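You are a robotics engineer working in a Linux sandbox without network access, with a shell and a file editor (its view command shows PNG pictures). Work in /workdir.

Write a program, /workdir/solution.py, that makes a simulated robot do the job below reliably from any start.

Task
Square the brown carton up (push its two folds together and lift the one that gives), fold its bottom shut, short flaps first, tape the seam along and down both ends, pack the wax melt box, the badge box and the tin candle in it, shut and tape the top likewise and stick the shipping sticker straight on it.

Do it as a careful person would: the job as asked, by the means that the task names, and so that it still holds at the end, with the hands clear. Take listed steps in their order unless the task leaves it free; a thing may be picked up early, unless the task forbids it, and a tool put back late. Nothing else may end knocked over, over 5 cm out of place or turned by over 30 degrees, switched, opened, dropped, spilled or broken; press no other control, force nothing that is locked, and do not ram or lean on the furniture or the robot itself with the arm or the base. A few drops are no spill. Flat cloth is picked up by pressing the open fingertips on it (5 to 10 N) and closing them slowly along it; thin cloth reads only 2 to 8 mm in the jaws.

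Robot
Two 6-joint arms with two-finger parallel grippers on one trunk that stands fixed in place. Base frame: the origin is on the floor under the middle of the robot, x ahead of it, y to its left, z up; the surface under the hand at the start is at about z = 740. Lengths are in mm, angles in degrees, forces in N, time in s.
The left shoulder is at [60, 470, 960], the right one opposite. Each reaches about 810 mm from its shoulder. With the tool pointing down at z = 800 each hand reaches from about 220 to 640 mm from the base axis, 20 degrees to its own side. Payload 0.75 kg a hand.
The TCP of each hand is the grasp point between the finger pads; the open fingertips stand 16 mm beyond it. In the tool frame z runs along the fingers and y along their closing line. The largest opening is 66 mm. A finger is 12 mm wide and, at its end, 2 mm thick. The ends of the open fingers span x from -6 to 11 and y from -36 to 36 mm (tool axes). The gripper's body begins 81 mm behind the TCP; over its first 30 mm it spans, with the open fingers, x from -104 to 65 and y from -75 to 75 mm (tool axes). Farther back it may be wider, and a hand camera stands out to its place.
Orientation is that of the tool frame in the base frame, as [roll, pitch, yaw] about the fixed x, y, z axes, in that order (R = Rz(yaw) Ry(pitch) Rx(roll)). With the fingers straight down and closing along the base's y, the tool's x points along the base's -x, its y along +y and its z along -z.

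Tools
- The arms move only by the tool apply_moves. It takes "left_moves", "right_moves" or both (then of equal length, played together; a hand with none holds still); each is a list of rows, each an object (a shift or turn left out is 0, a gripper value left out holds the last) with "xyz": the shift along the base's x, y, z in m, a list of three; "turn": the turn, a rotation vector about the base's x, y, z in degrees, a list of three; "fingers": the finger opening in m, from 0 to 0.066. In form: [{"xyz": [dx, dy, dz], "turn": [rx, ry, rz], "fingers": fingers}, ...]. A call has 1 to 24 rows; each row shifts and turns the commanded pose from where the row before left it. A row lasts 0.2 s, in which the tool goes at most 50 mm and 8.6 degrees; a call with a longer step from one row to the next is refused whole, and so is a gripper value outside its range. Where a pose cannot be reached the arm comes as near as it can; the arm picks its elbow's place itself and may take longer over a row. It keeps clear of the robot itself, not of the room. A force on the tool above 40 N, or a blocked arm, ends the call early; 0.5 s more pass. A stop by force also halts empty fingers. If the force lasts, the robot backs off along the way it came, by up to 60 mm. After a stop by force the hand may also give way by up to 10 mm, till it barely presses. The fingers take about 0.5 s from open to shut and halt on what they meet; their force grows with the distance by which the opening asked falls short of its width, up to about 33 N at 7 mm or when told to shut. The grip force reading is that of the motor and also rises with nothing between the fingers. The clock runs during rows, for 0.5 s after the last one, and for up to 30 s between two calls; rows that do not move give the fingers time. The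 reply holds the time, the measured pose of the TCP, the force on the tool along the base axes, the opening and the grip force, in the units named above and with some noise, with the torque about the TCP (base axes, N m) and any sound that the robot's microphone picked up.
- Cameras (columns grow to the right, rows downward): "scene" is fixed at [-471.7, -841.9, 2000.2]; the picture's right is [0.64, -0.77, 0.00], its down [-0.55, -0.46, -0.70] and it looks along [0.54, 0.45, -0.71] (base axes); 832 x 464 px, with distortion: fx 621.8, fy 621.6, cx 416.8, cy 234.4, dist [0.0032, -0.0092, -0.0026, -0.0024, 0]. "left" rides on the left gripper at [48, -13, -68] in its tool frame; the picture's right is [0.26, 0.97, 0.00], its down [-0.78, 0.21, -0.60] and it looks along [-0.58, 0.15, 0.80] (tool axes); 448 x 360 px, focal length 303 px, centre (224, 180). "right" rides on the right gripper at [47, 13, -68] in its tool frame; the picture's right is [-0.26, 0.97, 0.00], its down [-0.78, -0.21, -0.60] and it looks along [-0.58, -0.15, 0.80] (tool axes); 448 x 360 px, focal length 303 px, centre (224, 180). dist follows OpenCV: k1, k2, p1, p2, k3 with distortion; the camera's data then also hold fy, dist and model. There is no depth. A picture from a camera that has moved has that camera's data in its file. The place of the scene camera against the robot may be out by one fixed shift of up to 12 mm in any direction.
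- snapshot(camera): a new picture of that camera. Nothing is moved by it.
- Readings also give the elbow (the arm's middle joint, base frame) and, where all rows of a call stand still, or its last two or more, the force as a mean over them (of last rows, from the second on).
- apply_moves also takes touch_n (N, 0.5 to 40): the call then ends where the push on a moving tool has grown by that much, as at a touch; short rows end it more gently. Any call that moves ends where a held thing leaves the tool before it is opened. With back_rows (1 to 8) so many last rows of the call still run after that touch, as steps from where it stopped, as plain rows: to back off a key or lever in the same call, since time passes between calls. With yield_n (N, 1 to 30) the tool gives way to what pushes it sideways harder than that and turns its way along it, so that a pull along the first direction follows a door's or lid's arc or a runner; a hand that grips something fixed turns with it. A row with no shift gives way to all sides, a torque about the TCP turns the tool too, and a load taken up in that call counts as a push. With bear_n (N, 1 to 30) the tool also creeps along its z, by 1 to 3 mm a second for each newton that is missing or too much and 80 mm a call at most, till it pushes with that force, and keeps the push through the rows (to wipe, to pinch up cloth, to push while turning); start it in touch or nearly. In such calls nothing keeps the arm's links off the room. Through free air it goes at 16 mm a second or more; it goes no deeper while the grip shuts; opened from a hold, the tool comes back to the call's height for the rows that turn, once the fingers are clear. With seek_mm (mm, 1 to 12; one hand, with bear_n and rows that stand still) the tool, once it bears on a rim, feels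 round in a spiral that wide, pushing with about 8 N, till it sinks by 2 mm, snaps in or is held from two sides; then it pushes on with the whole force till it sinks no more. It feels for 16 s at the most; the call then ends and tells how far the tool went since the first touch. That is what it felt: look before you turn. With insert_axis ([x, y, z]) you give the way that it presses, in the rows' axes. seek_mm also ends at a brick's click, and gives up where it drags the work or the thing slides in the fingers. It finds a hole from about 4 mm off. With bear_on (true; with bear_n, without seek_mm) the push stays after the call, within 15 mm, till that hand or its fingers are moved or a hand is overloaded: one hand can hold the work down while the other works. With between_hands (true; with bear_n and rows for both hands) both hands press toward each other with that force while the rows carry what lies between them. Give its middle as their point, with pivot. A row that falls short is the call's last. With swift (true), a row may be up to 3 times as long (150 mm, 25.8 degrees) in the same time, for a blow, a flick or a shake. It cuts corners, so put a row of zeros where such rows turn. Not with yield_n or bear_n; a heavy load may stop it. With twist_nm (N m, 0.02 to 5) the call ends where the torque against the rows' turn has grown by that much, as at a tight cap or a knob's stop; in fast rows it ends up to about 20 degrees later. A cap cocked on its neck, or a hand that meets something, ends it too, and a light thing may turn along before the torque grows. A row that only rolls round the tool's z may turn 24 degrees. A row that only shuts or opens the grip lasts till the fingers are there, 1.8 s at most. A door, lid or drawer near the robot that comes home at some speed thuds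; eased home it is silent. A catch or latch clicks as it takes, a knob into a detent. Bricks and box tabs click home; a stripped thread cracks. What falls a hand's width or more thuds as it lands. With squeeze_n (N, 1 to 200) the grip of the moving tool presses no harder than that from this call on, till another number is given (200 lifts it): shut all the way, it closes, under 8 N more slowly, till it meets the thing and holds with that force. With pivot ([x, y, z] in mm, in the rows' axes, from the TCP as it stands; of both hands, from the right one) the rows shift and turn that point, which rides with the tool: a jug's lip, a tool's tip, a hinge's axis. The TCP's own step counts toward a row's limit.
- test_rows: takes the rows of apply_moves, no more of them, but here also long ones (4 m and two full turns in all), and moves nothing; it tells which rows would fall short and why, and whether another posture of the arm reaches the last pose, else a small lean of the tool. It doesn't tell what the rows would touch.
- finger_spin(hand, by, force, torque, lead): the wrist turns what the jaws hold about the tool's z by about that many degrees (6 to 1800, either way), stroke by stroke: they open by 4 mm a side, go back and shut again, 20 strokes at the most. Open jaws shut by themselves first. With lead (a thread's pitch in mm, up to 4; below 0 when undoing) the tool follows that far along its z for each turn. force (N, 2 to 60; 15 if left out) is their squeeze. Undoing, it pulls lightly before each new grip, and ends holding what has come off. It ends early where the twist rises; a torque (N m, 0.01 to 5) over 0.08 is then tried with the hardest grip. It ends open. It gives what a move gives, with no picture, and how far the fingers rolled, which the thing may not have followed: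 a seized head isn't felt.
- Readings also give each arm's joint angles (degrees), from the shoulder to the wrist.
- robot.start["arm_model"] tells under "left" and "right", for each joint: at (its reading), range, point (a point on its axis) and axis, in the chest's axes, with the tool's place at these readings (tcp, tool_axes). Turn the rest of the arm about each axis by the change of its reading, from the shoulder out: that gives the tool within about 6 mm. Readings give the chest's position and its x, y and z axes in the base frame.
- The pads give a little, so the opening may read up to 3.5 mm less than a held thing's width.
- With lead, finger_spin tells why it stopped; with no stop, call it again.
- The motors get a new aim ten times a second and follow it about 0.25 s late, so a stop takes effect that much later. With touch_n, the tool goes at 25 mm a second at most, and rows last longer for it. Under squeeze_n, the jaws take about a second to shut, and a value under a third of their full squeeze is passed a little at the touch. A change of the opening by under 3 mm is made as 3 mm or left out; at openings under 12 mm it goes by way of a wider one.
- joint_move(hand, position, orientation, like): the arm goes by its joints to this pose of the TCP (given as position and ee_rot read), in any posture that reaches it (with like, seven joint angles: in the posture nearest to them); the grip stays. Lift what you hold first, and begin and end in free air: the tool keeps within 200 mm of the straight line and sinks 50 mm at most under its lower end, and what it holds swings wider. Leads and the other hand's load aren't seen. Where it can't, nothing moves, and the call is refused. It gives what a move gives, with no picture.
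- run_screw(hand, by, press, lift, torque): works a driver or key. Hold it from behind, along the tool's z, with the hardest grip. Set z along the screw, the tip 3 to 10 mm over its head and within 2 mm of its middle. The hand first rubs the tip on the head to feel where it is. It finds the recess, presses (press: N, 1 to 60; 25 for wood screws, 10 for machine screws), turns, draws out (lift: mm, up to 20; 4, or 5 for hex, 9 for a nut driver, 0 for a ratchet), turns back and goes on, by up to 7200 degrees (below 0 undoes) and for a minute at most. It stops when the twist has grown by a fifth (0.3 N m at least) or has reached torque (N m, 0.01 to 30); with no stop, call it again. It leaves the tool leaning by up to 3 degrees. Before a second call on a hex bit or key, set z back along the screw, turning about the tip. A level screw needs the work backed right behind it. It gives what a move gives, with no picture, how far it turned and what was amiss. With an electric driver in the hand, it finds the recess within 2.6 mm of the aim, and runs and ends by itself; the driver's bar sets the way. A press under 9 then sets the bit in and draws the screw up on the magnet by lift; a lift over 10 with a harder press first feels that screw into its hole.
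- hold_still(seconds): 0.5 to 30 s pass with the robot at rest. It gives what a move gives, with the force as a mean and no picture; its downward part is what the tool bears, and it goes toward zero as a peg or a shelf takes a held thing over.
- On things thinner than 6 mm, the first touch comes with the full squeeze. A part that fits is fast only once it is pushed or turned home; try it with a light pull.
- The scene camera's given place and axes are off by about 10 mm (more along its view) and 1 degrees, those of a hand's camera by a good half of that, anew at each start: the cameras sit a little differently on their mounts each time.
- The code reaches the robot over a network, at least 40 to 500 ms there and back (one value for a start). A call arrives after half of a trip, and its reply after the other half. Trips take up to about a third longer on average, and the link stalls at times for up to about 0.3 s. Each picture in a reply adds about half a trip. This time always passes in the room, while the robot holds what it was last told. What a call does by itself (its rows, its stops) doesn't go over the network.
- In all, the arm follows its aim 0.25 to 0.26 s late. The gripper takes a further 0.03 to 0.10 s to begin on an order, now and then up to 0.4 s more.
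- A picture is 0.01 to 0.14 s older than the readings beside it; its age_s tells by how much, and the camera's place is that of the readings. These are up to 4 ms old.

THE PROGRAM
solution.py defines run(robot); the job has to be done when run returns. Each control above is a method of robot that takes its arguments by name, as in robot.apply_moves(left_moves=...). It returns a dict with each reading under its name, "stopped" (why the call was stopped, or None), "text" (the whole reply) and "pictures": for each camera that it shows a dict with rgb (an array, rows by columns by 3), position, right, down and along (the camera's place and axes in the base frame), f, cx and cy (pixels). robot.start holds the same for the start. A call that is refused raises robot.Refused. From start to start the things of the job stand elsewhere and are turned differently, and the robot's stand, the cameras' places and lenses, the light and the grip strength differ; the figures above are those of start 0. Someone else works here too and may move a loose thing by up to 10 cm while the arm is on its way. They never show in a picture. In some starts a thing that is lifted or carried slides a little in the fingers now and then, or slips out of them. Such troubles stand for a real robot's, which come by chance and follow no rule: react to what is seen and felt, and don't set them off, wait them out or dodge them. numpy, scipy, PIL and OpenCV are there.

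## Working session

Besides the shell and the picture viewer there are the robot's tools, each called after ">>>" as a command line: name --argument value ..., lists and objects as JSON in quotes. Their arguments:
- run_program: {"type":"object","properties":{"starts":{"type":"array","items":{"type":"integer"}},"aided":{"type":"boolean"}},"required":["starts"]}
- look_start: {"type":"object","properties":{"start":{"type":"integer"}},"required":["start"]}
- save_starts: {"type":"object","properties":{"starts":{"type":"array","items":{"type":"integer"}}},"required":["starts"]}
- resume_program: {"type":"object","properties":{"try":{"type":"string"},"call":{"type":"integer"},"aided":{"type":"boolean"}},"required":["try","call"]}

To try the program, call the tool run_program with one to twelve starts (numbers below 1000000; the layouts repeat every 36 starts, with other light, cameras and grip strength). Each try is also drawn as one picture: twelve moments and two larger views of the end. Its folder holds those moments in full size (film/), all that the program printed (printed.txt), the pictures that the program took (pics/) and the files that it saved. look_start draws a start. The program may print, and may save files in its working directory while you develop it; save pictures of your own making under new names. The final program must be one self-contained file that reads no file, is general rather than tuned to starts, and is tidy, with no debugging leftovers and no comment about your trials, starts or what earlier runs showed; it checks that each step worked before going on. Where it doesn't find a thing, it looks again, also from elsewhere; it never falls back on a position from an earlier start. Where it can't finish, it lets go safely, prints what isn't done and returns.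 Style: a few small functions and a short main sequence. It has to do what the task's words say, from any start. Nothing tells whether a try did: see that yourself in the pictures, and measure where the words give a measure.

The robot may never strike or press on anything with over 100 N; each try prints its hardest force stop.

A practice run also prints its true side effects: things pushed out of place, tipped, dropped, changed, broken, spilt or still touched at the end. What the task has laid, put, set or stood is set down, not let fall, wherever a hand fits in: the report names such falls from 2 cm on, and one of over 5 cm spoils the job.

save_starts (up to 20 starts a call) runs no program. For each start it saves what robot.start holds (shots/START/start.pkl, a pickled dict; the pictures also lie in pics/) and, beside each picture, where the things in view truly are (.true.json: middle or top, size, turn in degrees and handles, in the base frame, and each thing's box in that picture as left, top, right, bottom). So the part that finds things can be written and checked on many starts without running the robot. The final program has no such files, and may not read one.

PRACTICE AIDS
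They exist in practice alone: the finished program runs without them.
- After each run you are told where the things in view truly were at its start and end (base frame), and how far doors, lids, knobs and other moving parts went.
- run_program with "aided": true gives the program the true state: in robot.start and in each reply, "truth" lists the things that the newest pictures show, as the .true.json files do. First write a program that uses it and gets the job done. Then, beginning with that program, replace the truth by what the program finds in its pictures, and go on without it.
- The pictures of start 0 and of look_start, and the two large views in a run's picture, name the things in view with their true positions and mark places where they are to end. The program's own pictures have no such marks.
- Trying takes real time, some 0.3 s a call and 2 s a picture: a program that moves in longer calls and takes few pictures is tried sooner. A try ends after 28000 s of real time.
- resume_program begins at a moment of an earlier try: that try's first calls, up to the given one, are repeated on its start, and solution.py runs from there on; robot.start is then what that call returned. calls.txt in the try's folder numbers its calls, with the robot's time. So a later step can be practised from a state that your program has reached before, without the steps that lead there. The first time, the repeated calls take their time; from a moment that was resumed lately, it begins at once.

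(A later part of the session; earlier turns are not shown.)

```bash
cd /workdir; cat src/p2_arms.py src/p9_main.py
```

```text
# ---------------------------------------------------------------- arms

LIMITS = vec([-175, 175], [-104, 70], [2, 178], [-175, 175], [-105, 126], [-175, 175])
STIFFNESS = vec(72, 380, 300, 30, 115, 30)  # of the joints, N m per radian
UPPER_ARM, FOREARM, HAND, TIP = vec(60, 0, 300), 300, 216, 16
OPEN = 66
HAND_PARTS = [slab(vec(-6, 33 * side, 0), 12 * X, 3 * side * Y, vec(flare, 29 * side, -68))
              for side in (1, -1) for flare in (18, -18)] + [
    block(vec(0, 0, -112), (36, 150, 30)), block(vec(-82, 0, -122), (44, 42, 36)),
    block(vec(56, 0, -90), (18, 30, 16)), block(vec(0, 0, -170), (50, 60, 90))]
PLATFORM_FRONT, PLATFORM_TOP = 178, 845  # the robot keeps its hands out of this corner


class Arm:
    """One arm's kinematics, with its calibration and its joints' sag, play and give."""

    def __init__(self, name, side, home):
        self.name, self.side, self.home = name, side, home
        self.shoulder = vec(60, 470 * side, 960)
        self.offsets, self.shift = np.zeros(6), ZERO
        self.mount = self.finger_mask = None
        self.drop_load()

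    def drop_load(self):
        self.tool, self.weight, self.centre = ZERO, 0, ZERO

    def forward(self, q):
        R = rotation(-self.side * q[0] * UP) @ rotation(q[1] * Y)
        p = self.shoulder + R @ UPPER_ARM
        R = R @ rotation(q[2] * Y)
        p = p + FOREARM * R[:, 2]
        R = R @ rotation(-self.side * q[3] * UP) @ rotation(q[4] * Y) @ rotation(-self.side * q[5] * UP)
        return Pose(p + HAND * R[:, 2], R)

    def inverse(self, pose):
        """The joint angles of both wrist postures, or none beyond reach."""
        wrist = pose.p - HAND * pose.R[:, 2] - self.shoulder
        upper, kink = norm(UPPER_ARM), np.arctan2(UPPER_ARM[0], UPPER_ARM[2])
        cosine = (wrist @ wrist - upper ** 2 - FOREARM ** 2) / (2 * upper * FOREARM)
        if abs(cosine) > 1:
            return []
        bend = np.arccos(cosine)
        lift = (np.arctan2(norm(wrist[:2]), wrist[2])
                - np.arctan2(FOREARM * np.sin(bend), upper + FOREARM * cosine))
        swing, lift, bend = bearing(wrist), np.degrees(lift - kink), np.degrees(bend + kink)
        M = (rotation(swing * UP) @ rotation((lift + bend) * Y)).T @ pose.R
        first, last = bearing(M[:, 2]), bearing(M[2] * [-1, 1, 1])
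        tilt = np.degrees(np.arccos(np.clip(M[2, 2], -1, 1)))
        signs = vec(-self.side, 1, 1, -self.side, 1, -self.side)
        return [wrap(signs * vec(swing, lift, bend, first + flip, sign * tilt, last + flip))
                for flip, sign in ((0, 1), (180, -1))]

    def true(self, q):
        return self.forward(q + self.offsets).moved(self.shift)

    def postures(self, pose):
        return [q - self.offsets for q in self.inverse(pose.moved(-self.shift))]

    def nearest(self, options, q):
        if not options:
            raise Trouble(f"a place is out of the {self.name} arm's reach")
        return min((q + wrap(option - q) for option in options), key=lambda option: abs(option - q).sum())

    def follow(self, path, q):
        """The ease of a path (how far the joints stay from their ends and from straight), and its last joint angles."""
        ease = np.inf
        for a, b in zip(path[:1] + path, path):
            count = a.steps_to(b, 50, 12)
            for k in range(1, count + 1):
                options = self.postures(a.towards(b, k / count))
                if not options:
                    return -999, q
                q = self.nearest(options, q)
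                ease = min(ease, (q - LIMITS[:, 0]).min(), (LIMITS[:, 1] - q).min(), abs(q[4]) - 8, q[2] - 25)
        return ease, q

    def way_home(self, pose, q):
        """The ease of the way home, the joint angles there, and the pose there: turned as it is, or more easily."""
        z = pose.R[:, 2]
        turns = (Rotation.align_vectors([aim], [z])[0].as_matrix() for aim in (z, -UP, z + .7 * X - .3 * UP))
        ends = (Pose(self.home, turn @ pose.R, OPEN) for turn in turns)
        return choose(((*self.follow([pose, end], q), end) for end in ends), lambda way: way[0], 12)

    def best_posture(self, path):
        """The ease of the path, from home and back there, and the joint angles to begin it with."""
        options = [(-999, None)]
        for q in self.postures(path[0]):
            ease, last = self.follow(path, q)
            if ease >= 0:
                there, q, _ = self.way_home(path[0], q)
                ease = min(ease, there, self.way_home(path[-1], last)[0])
            options.append((ease, q))
        return max(options, key=lambda option: option[0])

    def easiest(self, paths):
        return choose(paths, lambda path: self.best_posture(path)[0], 10)

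    def sag_and_play(self, q):
        pose = self.forward(q)
        reach = norm((pose.p - 116 * pose.R[:, 2] - self.shoulder)[:2]) / 1000
        return vec(0, 2.4 * reach, .4, 0, 0, 0), vec(.12, .33 + 1.05 * reach, .3, .2, .25, .12)

    def give(self, q, pose):
        """How far the joints give under the pose's push and the load's weight."""
        force = pose.push + self.weight * UP
        if not force.any():
            return 0
        torque = np.cross(pose.R @ self.tool, pose.push) + np.cross(pose.R @ self.centre, self.weight * UP)
        here = self.forward(q)
        nudged = [self.forward(q + .01 * joint) for joint in np.eye(6)]
        work = vec(*[force @ (n.p - here.p) + torque @ np.radians(rotvec(n.R @ here.R.T)) for n in nudged])
        return np.degrees(work / 1000 / np.radians(.01) / STIFFNESS)

    def read(self, reply):
        R = Rotation.from_euler("xyz", reply[self.name + "_ee_rot"], degrees=True).as_matrix()
        tips = Pose(reply[self.name + "_position"] + TIP * R[:, 2], R)
        rough = np.delete(reply[self.name + "_joint angles"], 2)
        self.q = self.nearest(self.inverse(tips), rough) if rough[2] > 25 and abs(rough[4]) > 8 else rough
        self.pose = self.true(self.q)
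        self.force = vec(*reply[self.name + "_contact_force"])
        self.torque = vec(*reply[self.name + "_ft_torque"])
        self.opening = reply[self.name + "_opening"]

    def settle(self, sent=None):
        """Takes the present pose as the goal, after a stop or a move by the joints."""
        self.goal, self.wanted, self.turned_at = self.pose, self.q, self.q
        self.way, self.travel, self.bias = np.zeros((3, 6))
        self.sent = sent or self.forward(self.q - self.sag_and_play(self.q)[0])

    def command(self, pose):
        """What must be sent for the hand to come to rest at the pose, with its push."""
        q = self.wanted = self.nearest(self.postures(pose), self.wanted)
        change = q - self.turned_at
        moves = abs(change) > .1
        self.travel = np.where(moves, self.travel * (np.sign(change) == self.way) + abs(change), self.travel)
        self.way = np.where(moves, np.sign(change), self.way)
        self.turned_at = np.where(moves, q, self.turned_at)
        sag, play = self.sag_and_play(q)
        return self.forward(q - sag - self.bias + play * self.way + self.give(q, pose))

    def rows_to(self, target, count, fingers):
        tcp = [pose.p - TIP * pose.R[:, 2] for pose in (self.sent, target)]
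        row = {"xyz": list((tcp[1] - tcp[0]) / count / 1000), "turn": list(rotvec(target.R @ self.sent.R.T) / count)}
        if fingers is not None:
            row["fingers"] = fingers / 1000
        self.sent = target
        return [row] * count

    def learn(self):
        """Corrects for what is left of the error after a move through free air."""
        error = self.q - self.wanted
        if abs(error).max() < 1.5:
            self.bias = np.clip(self.bias + .7 * error * (self.travel > .8), -.8, .8)

    @property
    def lag(self):
        return self.goal.p - self.pose.p


class Rig:
    """The robot: moves its arms along paths of poses and takes pictures."""

    def __init__(self, robot):
        self.robot, self.heard = robot, ""
        self.left = Arm("left", 1, vec(340, 220, 1030))
        self.right = Arm("right", -1, vec(360, -400, 1030))
        self.arms = (self.left, self.right)
        self.scene_error, self.table_tones, self.table_front, self.table_left = np.zeros(6), {}, None, None
        self.take(robot.start)
        for arm in self.arms:
            arm.settle()
            picture = robot.start["pictures"][arm.name]
            arm.given_mount = arm.mount = arm.forward(arm.q).inverse().carry(camera_pose(picture))

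    def take(self, reply):
        for arm in self.arms:
            arm.read(reply)
        self.heard += " ".join(line for line in reply["text"].split("\n") if line.startswith("heard"))

    def move(self, paths, step=40, turn=7, free=False, **options):
        """Plays equally long paths for one or both arms; it is trouble if they end early."""
        rows = {arm: [] for arm in paths}
        if not all(arm.postures(pose) for arm, path in paths.items() for pose in path):
            raise Trouble("a place is out of reach")
        for poses in zip(*paths.values()):
            count = max(arm.goal.steps_to(pose, step, turn) for arm, pose in zip(paths, poses))
            for k in range(1, count + 1):
                targets = [arm.command(arm.goal.towards(pose, k / count)) for arm, pose in zip(paths, poses)]
                split = max(arm.sent.steps_to(target, 46, 8.3) for arm, target in zip(paths, targets))
                for arm, pose, target in zip(paths, poses, targets):
                    rows[arm] += arm.rows_to(target, split, pose.fingers)
            for arm, pose in zip(paths, poses):
                arm.goal = pose.opened(None)
        for first in range(0, max(map(len, rows.values())), 24):
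            batch = {arm.name + "_moves": rows[arm][first:first + 24] for arm in rows}
            reply = self.robot.apply_moves(**batch, **options)
            self.take(reply)
            stop = reply["stopped"] or ("out of reach" if "out of reach" in reply["text"] else None)
            if stop:
                for arm in self.arms if "measured one" in reply["text"] else paths:
                    arm.settle()
                raise Trouble(f"a move was stopped: {stop}")
        if free:
            for arm in paths:
                arm.learn()

    def go(self, arm, *path, **options):
        self.move({arm: path}, **options)

    def grip(self, arm, fingers, **options):
        self.go(arm, *[arm.goal.opened(fingers)] * 5, **options)

    def take_hold(self, arm, width, squeeze=200):
        self.grip(arm, 0, squeeze_n=squeeze)
        self.check_hold(arm, width)

    def check_hold(self, arm, width):
        if not width - 5 < arm.opening < max(width + 4, 13):
            raise Trouble(f"the {arm.name} hand has no proper hold")

    def wait(self, seconds):
        self.take(self.robot.hold_still(seconds=seconds))

    def jump(self, arm, q):
        """Goes by the joints, which is safe only high above the table; if need be with the wrist raised."""
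        raised = [np.r_[0, -20, 100, arm.q[3:] + part * (q - arm.q)[3:]] for part in (0, .33, .67, 1)]
        for stops in ([q], raised + [q]):
            try:
                for stop in stops:
                    sent = arm.forward(stop - arm.sag_and_play(stop)[0])
                    angles = Rotation.from_matrix(sent.R).as_euler("xyz", degrees=True)
                    self.take(self.robot.joint_move(hand=arm.name, position=list(sent.p - TIP * sent.R[:, 2]),
                                                    orientation=list(angles), like=list(np.insert(stop, 2, 0))))
                    arm.settle(sent)
                return
            except self.robot.Refused:
                continue
        raise Trouble(f"the {arm.name} arm finds no way to its next posture")

    def enter(self, paths):
        """Takes the hands to the first poses of their paths, in postures that can follow them."""
        for arm, path in paths.items():
            ease, q = arm.best_posture(path)
            if ease < 0:
                raise Trouble(f"the {arm.name} arm cannot follow its path")
            self.jump(arm, q)
        self.move({arm: path[:1] for arm, path in paths.items()}, free=True, squeeze_n=200)

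    def leave(self, *arms):
        self.move({arm: [arm.way_home(arm.goal, arm.q)[2]] * 3 for arm in arms})

    def strive(self, arm, *path, **options):
        """Goes on along the path whatever stops it on the way."""
        for pose in path:
            try:
                self.go(arm, pose, **options)
            except Trouble:
                arm.settle()

    def retrace(self, arm, path):
        """Goes back along the path to its first pose, to put down what the hand holds, as long as it holds it."""
        self.wait(1.5)
        reached = np.argmin([norm(pose.p - arm.goal.p) for pose in path])
        for pose in path[reached::-1]:
            if arm.opening > 12:
                self.strive(arm, pose.opened(None), step=20, turn=5)

    def back_off(self, *arms):
        """Lets go and takes the hands home from wherever they are."""
        for arm in arms:
            arm.drop_load()
            if arm.pose.p[2] < 1000:
                here = arm.pose.opened(min(arm.opening + 28, OPEN))
                back = here.moved(-60 * here.R[:, 2])
                self.strive(arm, here, here, back, back.moved(40 * UP), step=20)
            self.strive(arm, *[arm.way_home(arm.pose, arm.q)[2]] * 2, step=25)

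    def touch_table(self, arms):
        """Lowers the hands until each stalls under a growing force; gives their heights then."""
        seen, heights = {arm: [] for arm in arms}, {}
        for _ in range(25):
            self.move({arm: [arm.goal.moved(-UP)] for arm in arms if arm not in heights})
            for arm in set(arms) - set(heights):
                seen[arm].append((arm.pose.p[2], arm.force[2]))
                z, force = np.transpose(seen[arm])
                rise = force[-1] - np.median(force[:-2]) if len(z) > 2 else 0
                if rise > 14 or rise > 5.5 and z[-3] - z[-1] < .6:
                    heights[arm] = z[-1]
            if len(heights) == len(arms):
                return heights
        raise Trouble("the table is not where it should be")

    def view(self, arm=None):
        """A new picture from that arm's camera, or else from the scene camera."""
        name = arm.name if arm else "scene"
        return View(self, arm, self.robot.snapshot(camera=name)["pictures"][name])



# ---------------------------------------------------------------- the job

def clear_the_bench(job):
    job.repeat(slide_gun, GUN_PARKING)
    for good in sorted(job.goods, key=lambda good: norm(good.pose.p - job.rig.left.shoulder)):
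        job.repeat(park, good)


def pack_all(job):
    for good in job.goods:
        job.repeat(pack, good)


STEPS = {"finding the things": lambda job: job.repeat(find_everything, tries=1),
         "clearing the bench": clear_the_bench,
         "squaring the carton up": lambda job: job.repeat(square_up),
         "standing it bottom up": lambda job: job.repeat(stand_on_end),
         "folding the bottom shut": lambda job: job.repeat(shut_flaps, STANDING_PLACES),
         "taping the bottom": lambda job: job.repeat(tape, tries=9),
         "turning the carton over": lambda job: job.repeat(turn_over),
         "opening the top out": lambda job: job.repeat(open_out),
         "packing the goods": pack_all,
         "folding the top shut": lambda job: job.repeat(shut_flaps, PACKING_PLACES),
         "taping the top": lambda job: job.repeat(tape, tries=9),
         "sticking the sticker on": lambda job: job.repeat(label),
         "putting the tape gun back": lambda job: job.repeat(slide_gun, job.gun_place, tries=9)}


def run(robot):
    job, names = Job(robot), list(STEPS)
    for k, name in enumerate(names):
        try:
            STEPS[name](job)
        except Trouble as trouble:
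            print(f"Stopped, as {trouble}. Not done: {', '.join(names[k:])}.")
            return
    print("The carton is packed, taped and labelled.")
```

```bash
cd /workdir; cat src/p5_job.py
```

```text
# ---------------------------------------------------------------- looking

def look(rig, arm, eye, target, rolls=range(0, 360, 20)):
    """Aims the arm's camera from eye at target, with the nearest of the rolls; gives its picture, if it can."""
    level = frame(target - eye, np.cross(target - eye, UP))
    cameras = [Pose(eye, level @ rotation(roll * UP) @ rotation(-6 * X)) for roll in rolls]
    poses = [camera.carry(arm.mount.inverse()) for camera in cameras]
    options = [q for pose in poses for q in arm.postures(pose) if arm.follow([pose], q)[0] > 8]
    if not options:
        return []
    rig.jump(arm, min(options, key=lambda q: abs(q - arm.q).max()))
    return [rig.view(arm)]


def look_over_table(rig, x=340):
    views = []
    for arm, y in zip(rig.arms[:1] * 2 + rig.arms[1:] * 2, (30, 280, -220, -520)):
        views += look(rig, arm, vec(x, y, 1130), vec(420, y, TABLE))
    return views + [rig.view()]


def find_leaflet(rig):
    views = [rig.view()]
    for aside, aim in ((420, -150), (250, -150), (300, 50), (300, -350)):
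        for arm in rig.arms:
            views += look(rig, arm, vec(300, aside * arm.side - 100, 1150), vec(700, aim, 850), [0])
        with suppress(Trouble):
            spots = calibrate(rig, views)
            if len(spots) > 10:
                return views, np.median(spots, axis=0)
    raise Trouble("there is no print in view to calibrate the cameras on")


def survey(rig):
    """Calibrates the arms and cameras on the leaflet's print; gives pictures of the whole table."""
    views, leaflet = find_leaflet(rig)
    for arm in rig.arms:
        for back, aside, height, roll in ((380, 60, 1100, 0), (400, 130, 1200, 90), (330, 200, 1060, 180),
                                          (380, 100, 1030, 270), (300, 260, 1130, 45), (420, 220, 1090, -70)):
            eye = vec(max(leaflet[0] - back, 280), np.clip(leaflet[1], -200, 0) + aside * arm.side, height)
            views += look(rig, arm, eye, leaflet, [roll - 20, roll, roll + 20])
        views += look(rig, arm, arm.home + 100 * UP, vec(400, -100, TABLE))
    table = look_over_table(rig)
    calibrate(rig, views + table)
    for arm in (None, *rig.arms):
        own = [view for view in views + table if view.arm is arm]
        rig.table_tones[arm] = table_tone(own)
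        if arm:
            arm.finger_mask = np.float32(cv2.blur(np.min([layer(view, "dark") for view in own], axis=0), (7, 7)) > .15)
    table += [view for view in views if view.arm and view.camera.R[2, 2] < -.6]
    rig.table_front, rig.table_left = table_edges(table)
    return table


class Job:
    """The robot and what it knows of the things on the table."""

    def __init__(self, robot):
        self.rig = Rig(robot)
        self.goods = (Thing("wax melt box", ("yellow",), (100, 52, 32)),
                      Thing("badge box", ("pink", "rose"), (75, 50, 28)),
                      Thing("tin candle", ("teal",), (54, 54, 36), 45, {0: [drum(15 * UP, 27, 6)]}))
        self.gun = Thing("tape gun", ("red",), (306, 125, 58), 360, GUN_FACES, sure=.52, also=("pink",))
        sticker = block(vec(-26, 0, 37.5), (114, 76, .2))
        self.feeder = Thing("sticker", WHITE, (118, 120, 75), 180, {0: [sticker]},
                            [sticker, block(ZERO, (118, 120, 75))], sure=.55)
        self.packed, self.carton, self.guesses, self.views, self.gun_place = [], None, [], [], None

    def obstacles(self, but=None):
        """What a hand must keep clear of when it takes a thing."""
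        things = [thing for thing in (self.feeder, *self.goods) if thing is not but and thing not in self.packed]
        solids = [solid for thing in things for solid in placed(thing.pose, thing.solids)]
        return cKDTree(cloud(solids + self.carton.parts()))

    def room(self, slabs):
        """How far the slabs keep from the label feeder and the tape gun."""
        solids = [solid for thing in (self.feeder, self.gun) for solid in placed(thing.pose, thing.solids)]
        return gap(cKDTree(cloud(solids)), slabs)

    def clear_place(self, places, sweep):
        """The first of the places where there is room for what sweep(place) takes up."""
        return choose(places, lambda place: self.room(sweep(place)), 14)

    def look_at(self, thing):
        """Looks from above and, since glare may hide its colour there, from aside."""
        rig, place = self.rig, thing.pose.p
        arm = rig.left if place[1] > -100 else rig.right
        x, y, _ = place + (arm.home - place) * min(1, 130 / norm((arm.home - place)[:2]))
        eyes = vec(min(x, 430), y, 1110), vec(370, place[1] + np.copysign(250, y - place[1]), 1110)
        return any(thing.locate(look(rig, arm, eye, place) + [rig.view()]) for eye in eyes)

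    def find(self, thing, sweeps=3):
        """Looks for a thing where it was last seen, then all over the table, and once more if it has moved."""
        before = thing.pose
        tries = (thing.locate(look_over_table(self.rig, x)) for x in (340, 270, 400)[:sweeps])
        if not (before and self.look_at(thing) or any(tries)):
            raise Trouble(f"the {thing.name} is nowhere to be seen")
        if not before or norm(thing.pose.p - before.p) > 40:
            self.look_at(thing)

    def expect(self, *outcomes):
        """Tells what the carton will be like if the coming moves work."""
        self.guesses = [*outcomes, self.carton]

    def see_carton(self):
        """The carton as it is now; it is looked at again if the hands have been at it."""
        rig = self.rig
        for eye_x in (340, 260, 420) if self.guesses else ():
            target = self.guesses[0].pose.p
            self.views = [view for arm in rig.arms for view in look(rig, arm, vec(eye_x, arm.home[1] + 40 * arm.side, 1130), target)]
            self.views.append(rig.view())
            carton, quality = fit_carton(self.views, self.guesses)
            if quality < .6:
                x, y, _ = spot(self.views, ("card",), carton.pose.p[2] - TABLE, 150)
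                shifted = [guess.put((x, y, guess.angle + turn)) for guess in self.guesses for turn in (0, -40, 40, 90)]
                carton, quality = fit_carton(self.views, shifted)
            if quality >= .6:
                self.carton, self.guesses = carton, []
                break
        if self.guesses:
            raise Trouble("the carton is not in a state that is recognised")
        return self.carton

    def check_carton(self, views):
        self.expect()
        carton, quality = place_carton(views, self.carton)
        if quality < .35 or not carton.is_at(self.carton[:3], 14, 7):
            raise Trouble("the carton has been moved")

    def approach(self, paths, outcome):
        """Takes the hands to the start of their paths and makes sure that the carton has stayed meanwhile."""
        self.expect()
        self.rig.enter(paths)
        self.check_carton([self.rig.view(arm) for arm in (None, *paths)])
        self.expect(outcome)

    def repeat(self, step, *args, tries=4):
        """Runs a step, which looks first and tells if all is as it should be already, until it does tell so."""
        trouble = "repeated tries did not work"
        for _ in range(tries + 1):
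            try:
                if step(self, *args):
                    return
            except (Trouble, ValueError, cv2.error, self.rig.robot.Refused) as error:
                trouble = error
                self.rig.back_off(*self.rig.arms)
        raise Trouble(trouble)


def find_everything(job):
    views = survey(job.rig)
    for thing in (*job.goods, job.gun, job.feeder):
        if not thing.locate(views):
            job.find(thing)
    job.gun_place = job.gun.pose
    for x in (270, 400, None):
        job.carton, quality = find_flat_carton(views)
        if quality > .6:
            return True
        views = x and look_over_table(job.rig, x)
    raise Trouble("the carton is nowhere to be seen")
```

```bash
cd /workdir; cat tools/dev.py; cat tools/st; cat tools/tl | head -40
```

```text
# ================================================================ DEV
import resource, pickle, base64, time, traceback, sys
np.set_printoptions(precision=1, suppress=True, linewidth=220)
_LOG=None; SHOTS=[]; TRUTH={}; CALLS=[0]; STATES={}
def log(*a):
    global _LOG
    if _LOG is None: _LOG=open('log.txt','w')
    print(*a,file=_LOG,flush=True)
class Cap(BaseException): pass
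class Spy:
    def __init__(s,r): s.r=r; s.start=r.start; s.Refused=r.Refused; s.last=r.start; s.note(r.start)
    def note(s,r):
        s.truth={t['name'].replace('brown carton ',''):t for t in r.get('truth') or []}; TRUTH.update(s.truth)
    def __getattr__(s,n):
        if n.startswith('__'): raise AttributeError(n)
        def f(**k):
            if CALLS[0]>1250: raise Cap()
            try: r=getattr(s.r,n)(**k)
            except s.Refused as e: log('      ! REFUSED',n,str(e)[:120]); raise
            CALLS[0]+=1; s.note(r)
            if n!='snapshot': s.last=r
            s.extra=[l for l in r['text'].split('\n') if not l.startswith(('left_','right_','chest','time','stops so')) and 'joints allow' not in l]
            if n!='snapshot' and s.extra: log('      !',' | '.join(s.extra)[:200])
            return r
        return f
def _caller(n=1):
    f=sys._getframe(2); names=[]
    while f and len(names)<n:
        if f.f_code.co_name not in('go','grip','move','_move','_move3','<lambda>','<listcomp>','<genexpr>','run','look','_view'): names.append(f.f_code.co_name)
        f=f.f_back
    return '<'.join(names)
I=lambda v:' '.join(str(int(round(x))) for x in v)
F1=lambda v:' '.join('%.1f'%x for x in v)
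_m=Rig.move
def _move(s,paths,*a,**k):
    try: _m(s,paths,*a,**k)
    finally:
        for arm in paths: log(f'[{CALLS[0]}]',_caller(),arm.name[0],F1(arm.pose.p),'e',F1(-arm.lag),'F',I(arm.force),'P',I(arm.goal.push),('Mz %.2f roller '%(arm.pose.R[:,2]@arm.torque)+I(on_carton(arm.pose.p+arm.pose.R@arm.tool)) if arm.weight else ''),'op',arm.opening,'q',I(arm.q))
Rig.move=_move
_j=Rig.jump
def _jump(s,arm,q,*a,**k):
    _j(s,arm,q,*a,**k); log(f'[{CALLS[0]}] jump',arm.name[0],I(arm.pose.p),'q',I(arm.q))
Rig.jump=_jump
def _view(s,arm=None):
    name=arm.name if arm else 'scene'; pic=s.robot.snapshot(camera=name)['pictures'][name]; v=View(s,arm,pic); v.truth=dict(s.robot.truth); v.n=CALLS[0]
    cv2.imwrite(f'v{v.n:03d}_{name}.png',pic['rgb'][...,::-1])
    SHOTS.append(dict(n=v.n,cam=name,pic={k:x for k,x in pic.items() if k!='rgb'},q=v.q,truth=v.truth,by=_caller(2),opening=arm.opening if arm else None,poses=[(a.pose.p,a.pose.R) for a in s.arms]))
    pickle.dump(dict(shots=SHOTS,cal=[(a.offsets,a.shift,tuple(a.mount[:2]),tuple(a.given_mount[:2])) for a in s.arms],scene=s.scene_error,
        tones={(a.name if a else 'scene'):t for a,t in s.table_tones.items()},fingers=[None if a.finger_mask is None else np.packbits(a.finger_mask>0) for a in s.arms]),open('shots.pkl','wb'))
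    return v
Rig.view=_view
def true_carton(T):
    ths=[T[n]['now'] if n!='back wall' else 180-T[n]['now'] for n in ('left wall','right wall','back wall') if n in T]
    if not ths: return None
    th=ths[0]; e=vec(cosd(th),0,sind(th)); H=[vec(-105,0,0),vec(105,0,0),vec(105,0,0)+150*e,vec(-105,0,0)+150*e]; M=[];W=[]; fl={}
    for k,n in enumerate(['front','right','back','left']):
        d=unit(H[(k+1)%4]-H[k]); c=(H[k]+H[(k+1)%4])/2+1.75*np.cross([0,1,0],d); key='brown carton' if k==0 else n+' wall'
        if key in T: M.append(c); W.append(T[key]['centre'])
        for end,sg in (('top',1),('bottom',-1)):
            t=T.get(f'{n} {end} flap')
            if t: M.append(c+sg*vec(0,(51,47)[k%2],0)); W.append(t['pivot']); fl[n[0]+end[0]]=round(t['now'])
    if len(M)<3: return None
    M=np.array(M);W=np.array(W); R=Rotation.align_vectors(W-W.mean(0),M-M.mean(0))[0].as_matrix(); c=W.mean(0)-R@M.mean(0)+R@(75*e)
    return f"{F1(c)} az {bearing(R[:,0]):.1f} uz {R[2,0]:.2f} vz {R[2,1]:.2f} th {th:.0f} "+' '.join(f'{k}={v}' for k,v in fl.items())
def union(views):
    T={}
    for v in views: T.update(v.truth)
    return T
_fc=fit_carton
def fit_carton(views,guesses,*a,**k):
    t=time.time(); c,q=_fc(views,guesses,*a,**k)
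    log(f'  ## [{CALLS[0]}] {_caller()} {c.stance} {F1(c[:4])} flaps {I(c[4:8])} q {q:.2f} ({time.time()-t:.0f}s) | true',true_carton(union(views))); return c,q
QS=[]; _bf=best_fit
def best_fit(*a,**k):
    r=_bf(*a,**k); QS.append(r[1]); return r
_loc=Thing.locate
def _locate(s,views,*a,**k):
    QS.clear()
    ok=_loc(s,views,*a,**k); t=union(views).get({'tape gun':'red tape gun','sticker':'label feeder'}.get(s.name,s.name))
    log(f'  ## [{CALLS[0]}] {_caller()} {s.name}',F1([*s.pose.p[:2],bearing(s.pose.R[:,0])]) if ok else 'NOT FOUND',F1(10*np.array(QS[-2:])),'| true',t and (t['centre'],t['yaw'],t['tilt'])); return ok
Thing.locate=_locate
_ti=Trouble.__init__
def _tinit(s,*a): _ti(s,*a); log('  ## TROUBLE',*a)
Trouble.__init__=_tinit
JOB=None
def on_carton(p): c=JOB.carton; d=p-c.at(0,0,0); return vec(d@c.u,d@c.w,d[2])
def true_gun(t,Rg):
    hv=np.array(t['handles'][0])-t['centre']
    def f(x):
        R=rotation(x)@Rg
        return np.r_[R@vec(-89,-17,0)-hv,np.degrees(np.arccos(R[2,2]))-t['tilt'],x*.1]
    R=rotation(least_squares(f,np.zeros(3)).x)@Rg
    return t['centre']+R@ROLLER,R
_sh=see_hold
def see_hold(job):
    n=len(SHOTS); P=job.rig.right.pose; h=hold=slipped(0,SWIVEL); r=(99,99)
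    try: r=_sh(job); h=slipped(*r); return r
    finally:
        T={}
        for s in SHOTS[n:]: T.update(s['truth'])
        g0,g1=P.carry(hold.inverse()),P.carry(h.inverse()); t=T.get('red tape gun')
        log('  ## hold: roller nominal',F1(on_carton(g0.p+g0.R@ROLLER)),'fit',F1(on_carton(g1.p+g1.R@ROLLER)),'raw',F1(r),[round(float(f[1]),2) for f in FITS if len(f[0])==5][-1:],'true',t and (F1(on_carton(true_gun(t,g0.R)[0])),F1(rotvec(g0.R.T@true_gun(t,g0.R)[1]))))
FITS=[]; _fit=fit
def fit(*a,**k):
    r=_fit(*a,**k); FITS.append(r); return r
_it=is_taped
def is_taped(job):
    r=_it(job); log('  ## taped',r); return r
_st=shows_tape
def shows_tape(*a):
    r=_st(*a); log('  ## shows',''.join(str(int(x)) for x in r),''.join(str(int(x)) for x in sum(_st(*a[:-1],t*.03)*1 for t in range(1,10)))); return r
_ip=is_packed
def is_packed(job,good):
    r=_ip(job,good); t=SHOTS[-1]['truth'].get(good.name); log('  ## packed',good.name,r,'q %.2f'%QS[-1],'true',t and (I(on_carton(vec(*t['centre']))),round(t['yaw']-job.carton.angle),t['tilt'])); return r
_so=sticker_on
def sticker_on(job):
    r=_so(job); t=union(job.views).get('shipping sticker'); log('  ## sticker',r,'q %.2f'%QS[-1],'true',t and (I(on_carton(vec(*t['centre']))),round(t['yaw']-job.carton.angle),t['tilt'])); return r
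def enc(o,job):
    if isinstance(o,(Pose,Carton)): return ('@',type(o).__name__,[enc(x,job) for x in o])
    if isinstance(o,Thing): return ('@','thing',o.name)
    if isinstance(o,Arm): return ('@','arm',o.name)
    if isinstance(o,View): return None
    if isinstance(o,list): return [enc(x,job) for x in o]
    if isinstance(o,dict): return ('@','dict',[(enc(k,job),enc(v,job)) for k,v in o.items()])
    if isinstance(o,np.ndarray) and o.size>10000: return ('@','mask',np.packbits(o>0))
    return o
def dec(o,job):
    if isinstance(o,list): return [dec(x,job) for x in o]
    if isinstance(o,tuple) and o and isinstance(o[0],str) and o[0]=='@':
        k,v=o[1:]
        if k=='thing': return [t for t in things(job) if t.name==v][0]
        if k=='arm': return getattr(job.rig,v)
        if k=='dict': return {dec(a,job):dec(b,job) for a,b in v}
        if k=='mask': return np.float32(np.unpackbits(v).reshape(360,448))
        return globals()[k](*[dec(x,job) for x in v])
    return o
things=lambda job:(*job.goods,job.gun,job.feeder)
def objs(job): return [job,job.rig,*job.rig.arms,*things(job)]
SKIP={'rig','robot','goods','gun','feeder','left','right','arms','views','home','parts','solids','colours','size','period','own_colours','faces'}
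def save(job,name):
    import zlib
    STATES[name]=(CALLS[0],base64.b64encode(zlib.compress(pickle.dumps([{k:enc(v,job) for k,v in o.__dict__.items() if k not in SKIP} for o in objs(job)]))).decode())
    pickle.dump(STATES,open('states.pkl','wb'))
def restore(job):
    import zlib
    CALLS[0]=STATE[0]
    for o,d in zip(objs(job),pickle.loads(zlib.decompress(base64.b64decode(STATE[1])))): o.__dict__.update({k:dec(v,job) for k,v in d.items()})
def begin(robot):
    spy=Spy(robot)
    if STATE: spy.start=dict(spy.start,pictures={h:dict(position=[0,0,0],along=[0,0,1],right=[1,0,0]) for h in('left','right')})
    global JOB
    job=JOB=Job(spy)
    if STATE: restore(job)
    if LATER:
        CALLS[0]=LATER; job.rig.take(robot.start); job.expect()
        for a in job.rig.arms: a.settle()
    return job
NAMES='find_everything clear_the_bench erect stand shut_bottom tape_bottom flip flare fill shut_top tape_top sticker gun_back'.split()
_rep=Job.repeat
def _repeat(s,step,*a,**k):
    def f(*b):
        try: return step(*b)
        except Trouble: raise
        except Exception: log('  ## EXCEPTION',traceback.format_exc()[-900:]); raise
    return _rep(s,f,*a,**k)
Job.repeat=_repeat
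def run(robot):
    job=begin(robot); t0=time.time()
    for name,step in list(zip(NAMES,STEPS.values()))[NAMES.index(FIRST) if FIRST else 0:NAMES.index(LAST)+1 if LAST else None]:
        save(job,name); log(f'==== {name} call {CALLS[0]} MB {resource.getrusage(0).ru_maxrss//1024} cpu {time.process_time():.0f} real {time.time()-t0:.0f} sim {job.rig.robot.last["time"]}')
        try: step(job)
        except Cap: log('==== CAPPED'); print('CAPPED',name); return
        except Exception: log('==== FAILED',traceback.format_exc()[-700:]); print('FAILED',name)
        else: continue
        if name not in('fill','tape_top','sticker') and not(name=='tape_bottom' and not job.guesses and seam_is_taped(job,job.carton).mean()>.7): return
    save(job,'end'); log(f'==== end call {CALLS[0]} real {time.time()-t0:.0f} sim {job.rig.robot.last["time"]}')
#!/bin/bash
# st RUN STEP [pattern]: the log of one step
sed -n "/^==== $2/,/^==== [^F]/p" /workdir/runs/$1/log.txt | sed -n '1p;2,${/^==== [a-z]/q;p}' | grep -E "${3:-##|====|!}" | sed 's/ *(\([0-9]*\)s) / /; s/^ *//' | cut -c1-${W:-200}
#!/usr/bin/env python3
# tl RUN [pass]: compact tape log, one line per step: read roller, lag u, push u, Mz, opening (and truth)
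import re,sys
n=0; want=int(sys.argv[2]) if len(sys.argv)>2 else 1; out=[]; pend=''
for l in open(f'/workdir/runs/{sys.argv[1]}/log.txt'):
    if '## hold' in l: n+=1
    if n!=want: continue
    if '## hold' in l or 'TROUBLE' in l or 'shows' in l: out.append(l.strip()[:150])
    if 'heard' in l: pend+='*'*l.count('rip')+'!'*l.count('snap')
    m=re.search(r'\] (?:roll|_move2) r .* e (\S+) \S+ \S+ F .* P (\S+) \S+ (\S+) Mz (\S+) roller (\S+ \S+ \S+) op (\S+)',l)
    if m: out.append(f'{m[5]} e{float(m[1]):.0f} P{m[2]},{m[3]} M{float(m[4])*100:.0f} op{m[6]} {pend}'); pend=''
    m=re.search(r'@ tw (\S+) goal .* true (.*) pitch (\S+) rot (.*)',l)
    if m: out[-1]+=f' | tw{m[1]} T {m[2]} p{m[3]} r {m[4]}'
print('\n'.join(out))
```

```bash
cd /workdir; grep -nE '^====|##' runs/096_start1/log.txt | awk -F: '$1>0' | sed -n '/tape_top/,$p' | cut -c1-170 | head -70; ls runs/096_start1
```

```text
629:==== tape_top call 580 MB 305 cpu 49 real 1980 sim 1009.3
630:  ## taped False
641:  ## [595] see_carton upright 369.0 -162.4 4.4 92.2 flaps 47 88 44 88 q 0.89 (1s) | true 365.7 -162.4 792.0 az -175.6 uz -0.00 vz 1.00 th 88 ft=44 rt=88 bt=41 lt=88
642:  ## taped False
653:  ## [610] see_carton upright 368.1 -122.9 -0.7 92.1 flaps 48 88 47 88 q 0.89 (1s) | true 365.5 -122.3 792.3 az 179.1 uz -0.00 vz 1.00 th 88 ft=46 rt=88 bt=44 bb=90 l
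654:  ## taped False
656:  ## [613] look_at tape gun 416.9 -650.9 4.7 8.7 | true ([409.0, -651.0, 769.0], 5.0, 0)
659:  ## [617] grasp_gun tape gun 416.5 -653.2 5.0 8.3 | true ([409.0, -651.0, 769.0], 5.0, 0)
665:  ## hold: roller nominal 136.2 1.1 -22.5 fit 137.1 11.2 -30.2 raw 7.1 8.9 [0.88] true ('133.5 12.7 -27.2', '-0.3 1.9 -0.4')
769:  ## [730] see_carton upright 405.2 -168.2 10.5 105.3 flaps 90 90 90 90 q 0.01 (1s) | true 525.0 -267.0 792.1 az -116.1 uz -0.00 vz 1.00 th 88 ft=46 rt=88 bt=52 lt=88
770:  ## [730] see_carton upright 528.6 -265.8 64.4 91.5 flaps 49 88 58 88 q 0.83 (3s) | true 525.0 -267.0 792.1 az -116.1 uz -0.00 vz 1.00 th 88 ft=46 rt=88 bt=52 lt=88 
771:  ## taped False
772:  ## TROUBLE the right arm cannot follow its path
779:  ## [739] see_carton upright 528.1 -266.9 64.3 90.5 flaps 49 88 56 88 q 0.87 (1s) | true 525.0 -267.0 792.1 az -116.1 uz -0.00 vz 1.00 th 88 ft=46 rt=88 bt=52 lt=88 
780:  ## taped False
781:  ## TROUBLE the right arm cannot follow its path
788:  ## [748] see_carton upright 527.5 -266.6 64.4 90.6 flaps 49 88 56 88 q 0.87 (1s) | true 525.0 -267.0 792.1 az -116.1 uz -0.00 vz 1.00 th 88 ft=46 rt=88 bt=52 lt=88 
789:  ## taped False
790:  ## TROUBLE the right arm cannot follow its path
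797:  ## [757] see_carton upright 528.1 -266.8 64.4 90.7 flaps 49 88 56 88 q 0.88 (1s) | true 525.0 -267.0 792.1 az -116.1 uz -0.00 vz 1.00 th 88 ft=46 rt=88 bt=52 lt=88 
798:  ## taped False
799:  ## TROUBLE the right arm cannot follow its path
806:  ## [766] see_carton upright 528.3 -266.9 64.3 90.7 flaps 49 88 56 88 q 0.87 (1s) | true 525.0 -267.0 792.1 az -116.1 uz -0.00 vz 1.00 th 88 ft=46 rt=88 bt=52 lt=88 
807:  ## taped False
808:  ## TROUBLE the right arm cannot follow its path
815:  ## [775] see_carton upright 528.3 -266.5 64.3 90.9 flaps 49 88 56 88 q 0.85 (1s) | true 525.0 -267.0 792.1 az -116.1 uz -0.00 vz 1.00 th 88 ft=46 rt=88 bt=52 lt=88 
816:  ## taped False
817:  ## TROUBLE the right arm cannot follow its path
824:  ## [784] see_carton upright 528.4 -267.1 64.4 90.7 flaps 49 88 56 88 q 0.89 (1s) | true 525.0 -267.0 792.1 az -116.1 uz -0.00 vz 1.00 th 88 ft=46 rt=88 bt=52 lt=88 
825:  ## taped False
826:  ## TROUBLE the right arm cannot follow its path
831:  ## TROUBLE the right arm cannot follow its path
832:==== FAILED Traceback (most recent call last):
845:==== sticker call 788 MB 307 cpu 62 real 2704 sim 1294.0
848:  ## [793] see_carton upright 528.1 -267.2 64.3 90.5 flaps 49 88 56 88 q 0.86 (1s) | true 525.0 -267.0 792.1 az -116.1 uz -0.00 vz 1.00 th 88 ft=46 rt=88 bt=52 lt=88 
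849:  ## sticker None q 0.00 true ('384 254 -30', -133, 0)
850:  ## TROUBLE the right arm cannot follow its path
857:  ## [802] see_carton upright 528.3 -267.1 64.4 90.8 flaps 49 88 56 88 q 0.89 (1s) | true 525.0 -267.0 792.1 az -116.1 uz -0.00 vz 1.00 th 88 ft=46 rt=88 bt=52 lt=88 
858:  ## sticker None q 0.00 true ('385 253 -30', -133, 0)
859:  ## TROUBLE the right arm cannot follow its path
866:  ## [811] see_carton upright 527.8 -267.3 64.3 90.5 flaps 49 88 57 88 q 0.87 (1s) | true 525.0 -267.0 792.1 az -116.1 uz -0.00 vz 1.00 th 88 ft=46 rt=88 bt=52 lt=88 
867:  ## sticker None q 0.00 true ('384 253 -30', -133, 0)
868:  ## TROUBLE the right arm cannot follow its path
875:  ## [820] see_carton upright 528.1 -267.3 64.3 90.5 flaps 49 88 56 88 q 0.87 (1s) | true 525.0 -267.0 792.2 az -116.1 uz 0.00 vz 1.00 th 88 ft=46 rt=88 rb=90 bt=52 l
876:  ## sticker None q 0.00 true ('384 254 -30', -133, 0)
877:  ## TROUBLE the right arm cannot follow its path
884:  ## [829] see_carton upright 527.9 -267.1 64.4 90.6 flaps 49 88 57 88 q 0.88 (1s) | true 525.0 -267.0 792.2 az -116.1 uz 0.00 vz 1.00 th 88 ft=46 rt=88 rb=90 bt=52 l
885:  ## sticker None q 0.00 true ('384 253 -30', -133, 0)
886:  ## TROUBLE the right arm cannot follow its path
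891:  ## TROUBLE the right arm cannot follow its path
892:==== FAILED Traceback (most recent call last):
905:==== gun_back call 833 MB 307 cpu 66 real 2772 sim 1333.5
907:  ## [836] look_at tape gun 431.2 -655.8 4.7 8.5 | true ([421.0, -656.0, 769.0], 4.0, 0)
910:  ## [840] grasp_gun tape gun 428.3 -657.7 4.8 8.3 | true ([421.0, -656.0, 769.0], 4.0, 0)
919:  ## [850] look_at tape gun 553.5 -528.8 -4.4 8.6 | true ([549.0, -528.0, 769.0], -5.0, 0)
920:==== end call 850 real 2815 sim 1357.1
calls.txt
film
film.png
log.txt
pics
printed.txt
shots.pkl
solution.py
states.pkl
v001_scene.png
v003_left.png
v005_right.png
v007_left.png
v009_left.png
v011_left.png
v013_left.png
v015_left.png
v017_left.png
v019_right.png
v021_right.png
v023_right.png
v025_right.png
v027_right.png
v029_right.png
v031_right.png
v033_left.png
v035_left.png
v037_right.png
v039_right.png
v040_scene.png
v042_right.png
v043_scene.png
v046_right.png
v047_scene.png
v056_right.png
v057_scene.png
v059_left.png
v060_scene.png
v062_left.png
v063_scene.png
v066_left.png
v067_scene.png
v078_left.png
v079_scene.png
v081_left.png
v082_scene.png
v085_left.png
v086_scene.png
v097_left.png
v098_scene.png
v101_scene.png
v102_right.png
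v113_left.png
v115_right.png
v116_scene.png
v120_scene.png
v121_left.png
v122_right.png
v168_left.png
v170_right.png
v171_scene.png
v174_scene.png
v175_left.png
v185_left.png
v187_right.png
v188_scene.png
v192_scene.png
v193_left.png
v194_right.png
v216_left.png
v218_right.png
v219_scene.png
v222_scene.png
v223_right.png
v231_left.png
v233_right.png
v234_scene.png
v238_scene.png
v239_left.png
v240_right.png
v257_left.png
v259_right.png
v260_scene.png
v262_right.png
v263_scene.png
v266_right.png
v267_scene.png
v275_left.png
v276_scene.png
v352_left.png
v354_right.png
v355_scene.png
v357_left.png
v359_right.png
v363_scene.png
v364_left.png
v365_right.png
v373_left.png
v375_right.png
v376_scene.png
v380_scene.png
v381_left.png
v382_right.png
v391_left.png
v393_right.png
v394_scene.png
v398_scene.png
v399_left.png
v400_right.png
v415_left.png
v417_right.png
v418_scene.png
v421_scene.png
v422_right.png
v430_left.png
v432_right.png
v433_scene.png
v435_left.png
v436_scene.png
v439_left.png
v440_scene.png
v452_left.png
v454_left.png
v456_right.png
v457_scene.png
v459_left.png
v460_scene.png
v463_left.png
v464_scene.png
v476_left.png
v478_left.png
v480_right.png
v481_scene.png
v483_left.png
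v484_scene.png
v487_left.png
v488_scene.png
v500_left.png
v502_left.png
v504_right.png
v505_scene.png
v509_scene.png
v510_left.png
v511_right.png
v533_left.png
v535_right.png
v536_scene.png
v539_scene.png
v540_right.png
v548_left.png
v550_right.png
v551_scene.png
v555_scene.png
v556_left.png
v557_right.png
v577_left.png
v579_right.png
v580_scene.png
v583_scene.png
v584_right.png
v592_left.png
v594_right.png
v595_scene.png
v598_scene.png
v599_right.png
v607_left.png
v609_right.png
v610_scene.png
v612_right.png
v613_scene.png
v616_right.png
v617_scene.png
v625_left.png
v626_scene.png
v727_left.png
v729_right.png
v730_scene.png
v736_left.png
v738_right.png
v739_scene.png
v745_left.png
v747_right.png
v748_scene.png
v754_left.png
v756_right.png
v757_scene.png
v763_left.png
v765_right.png
v766_scene.png
v772_left.png
v774_right.png
v775_scene.png
v781_left.png
v783_right.png
v784_scene.png
v790_left.png
v792_right.png
v793_scene.png
v799_left.png
v801_right.png
v802_scene.png
v808_left.png
v810_right.png
v811_scene.png
v817_left.png
v819_right.png
v820_scene.png
v826_left.png
v828_right.png
v829_scene.png
v835_right.png
v836_scene.png
v839_right.png
v840_scene.png
v849_right.png
v850_scene.png
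```

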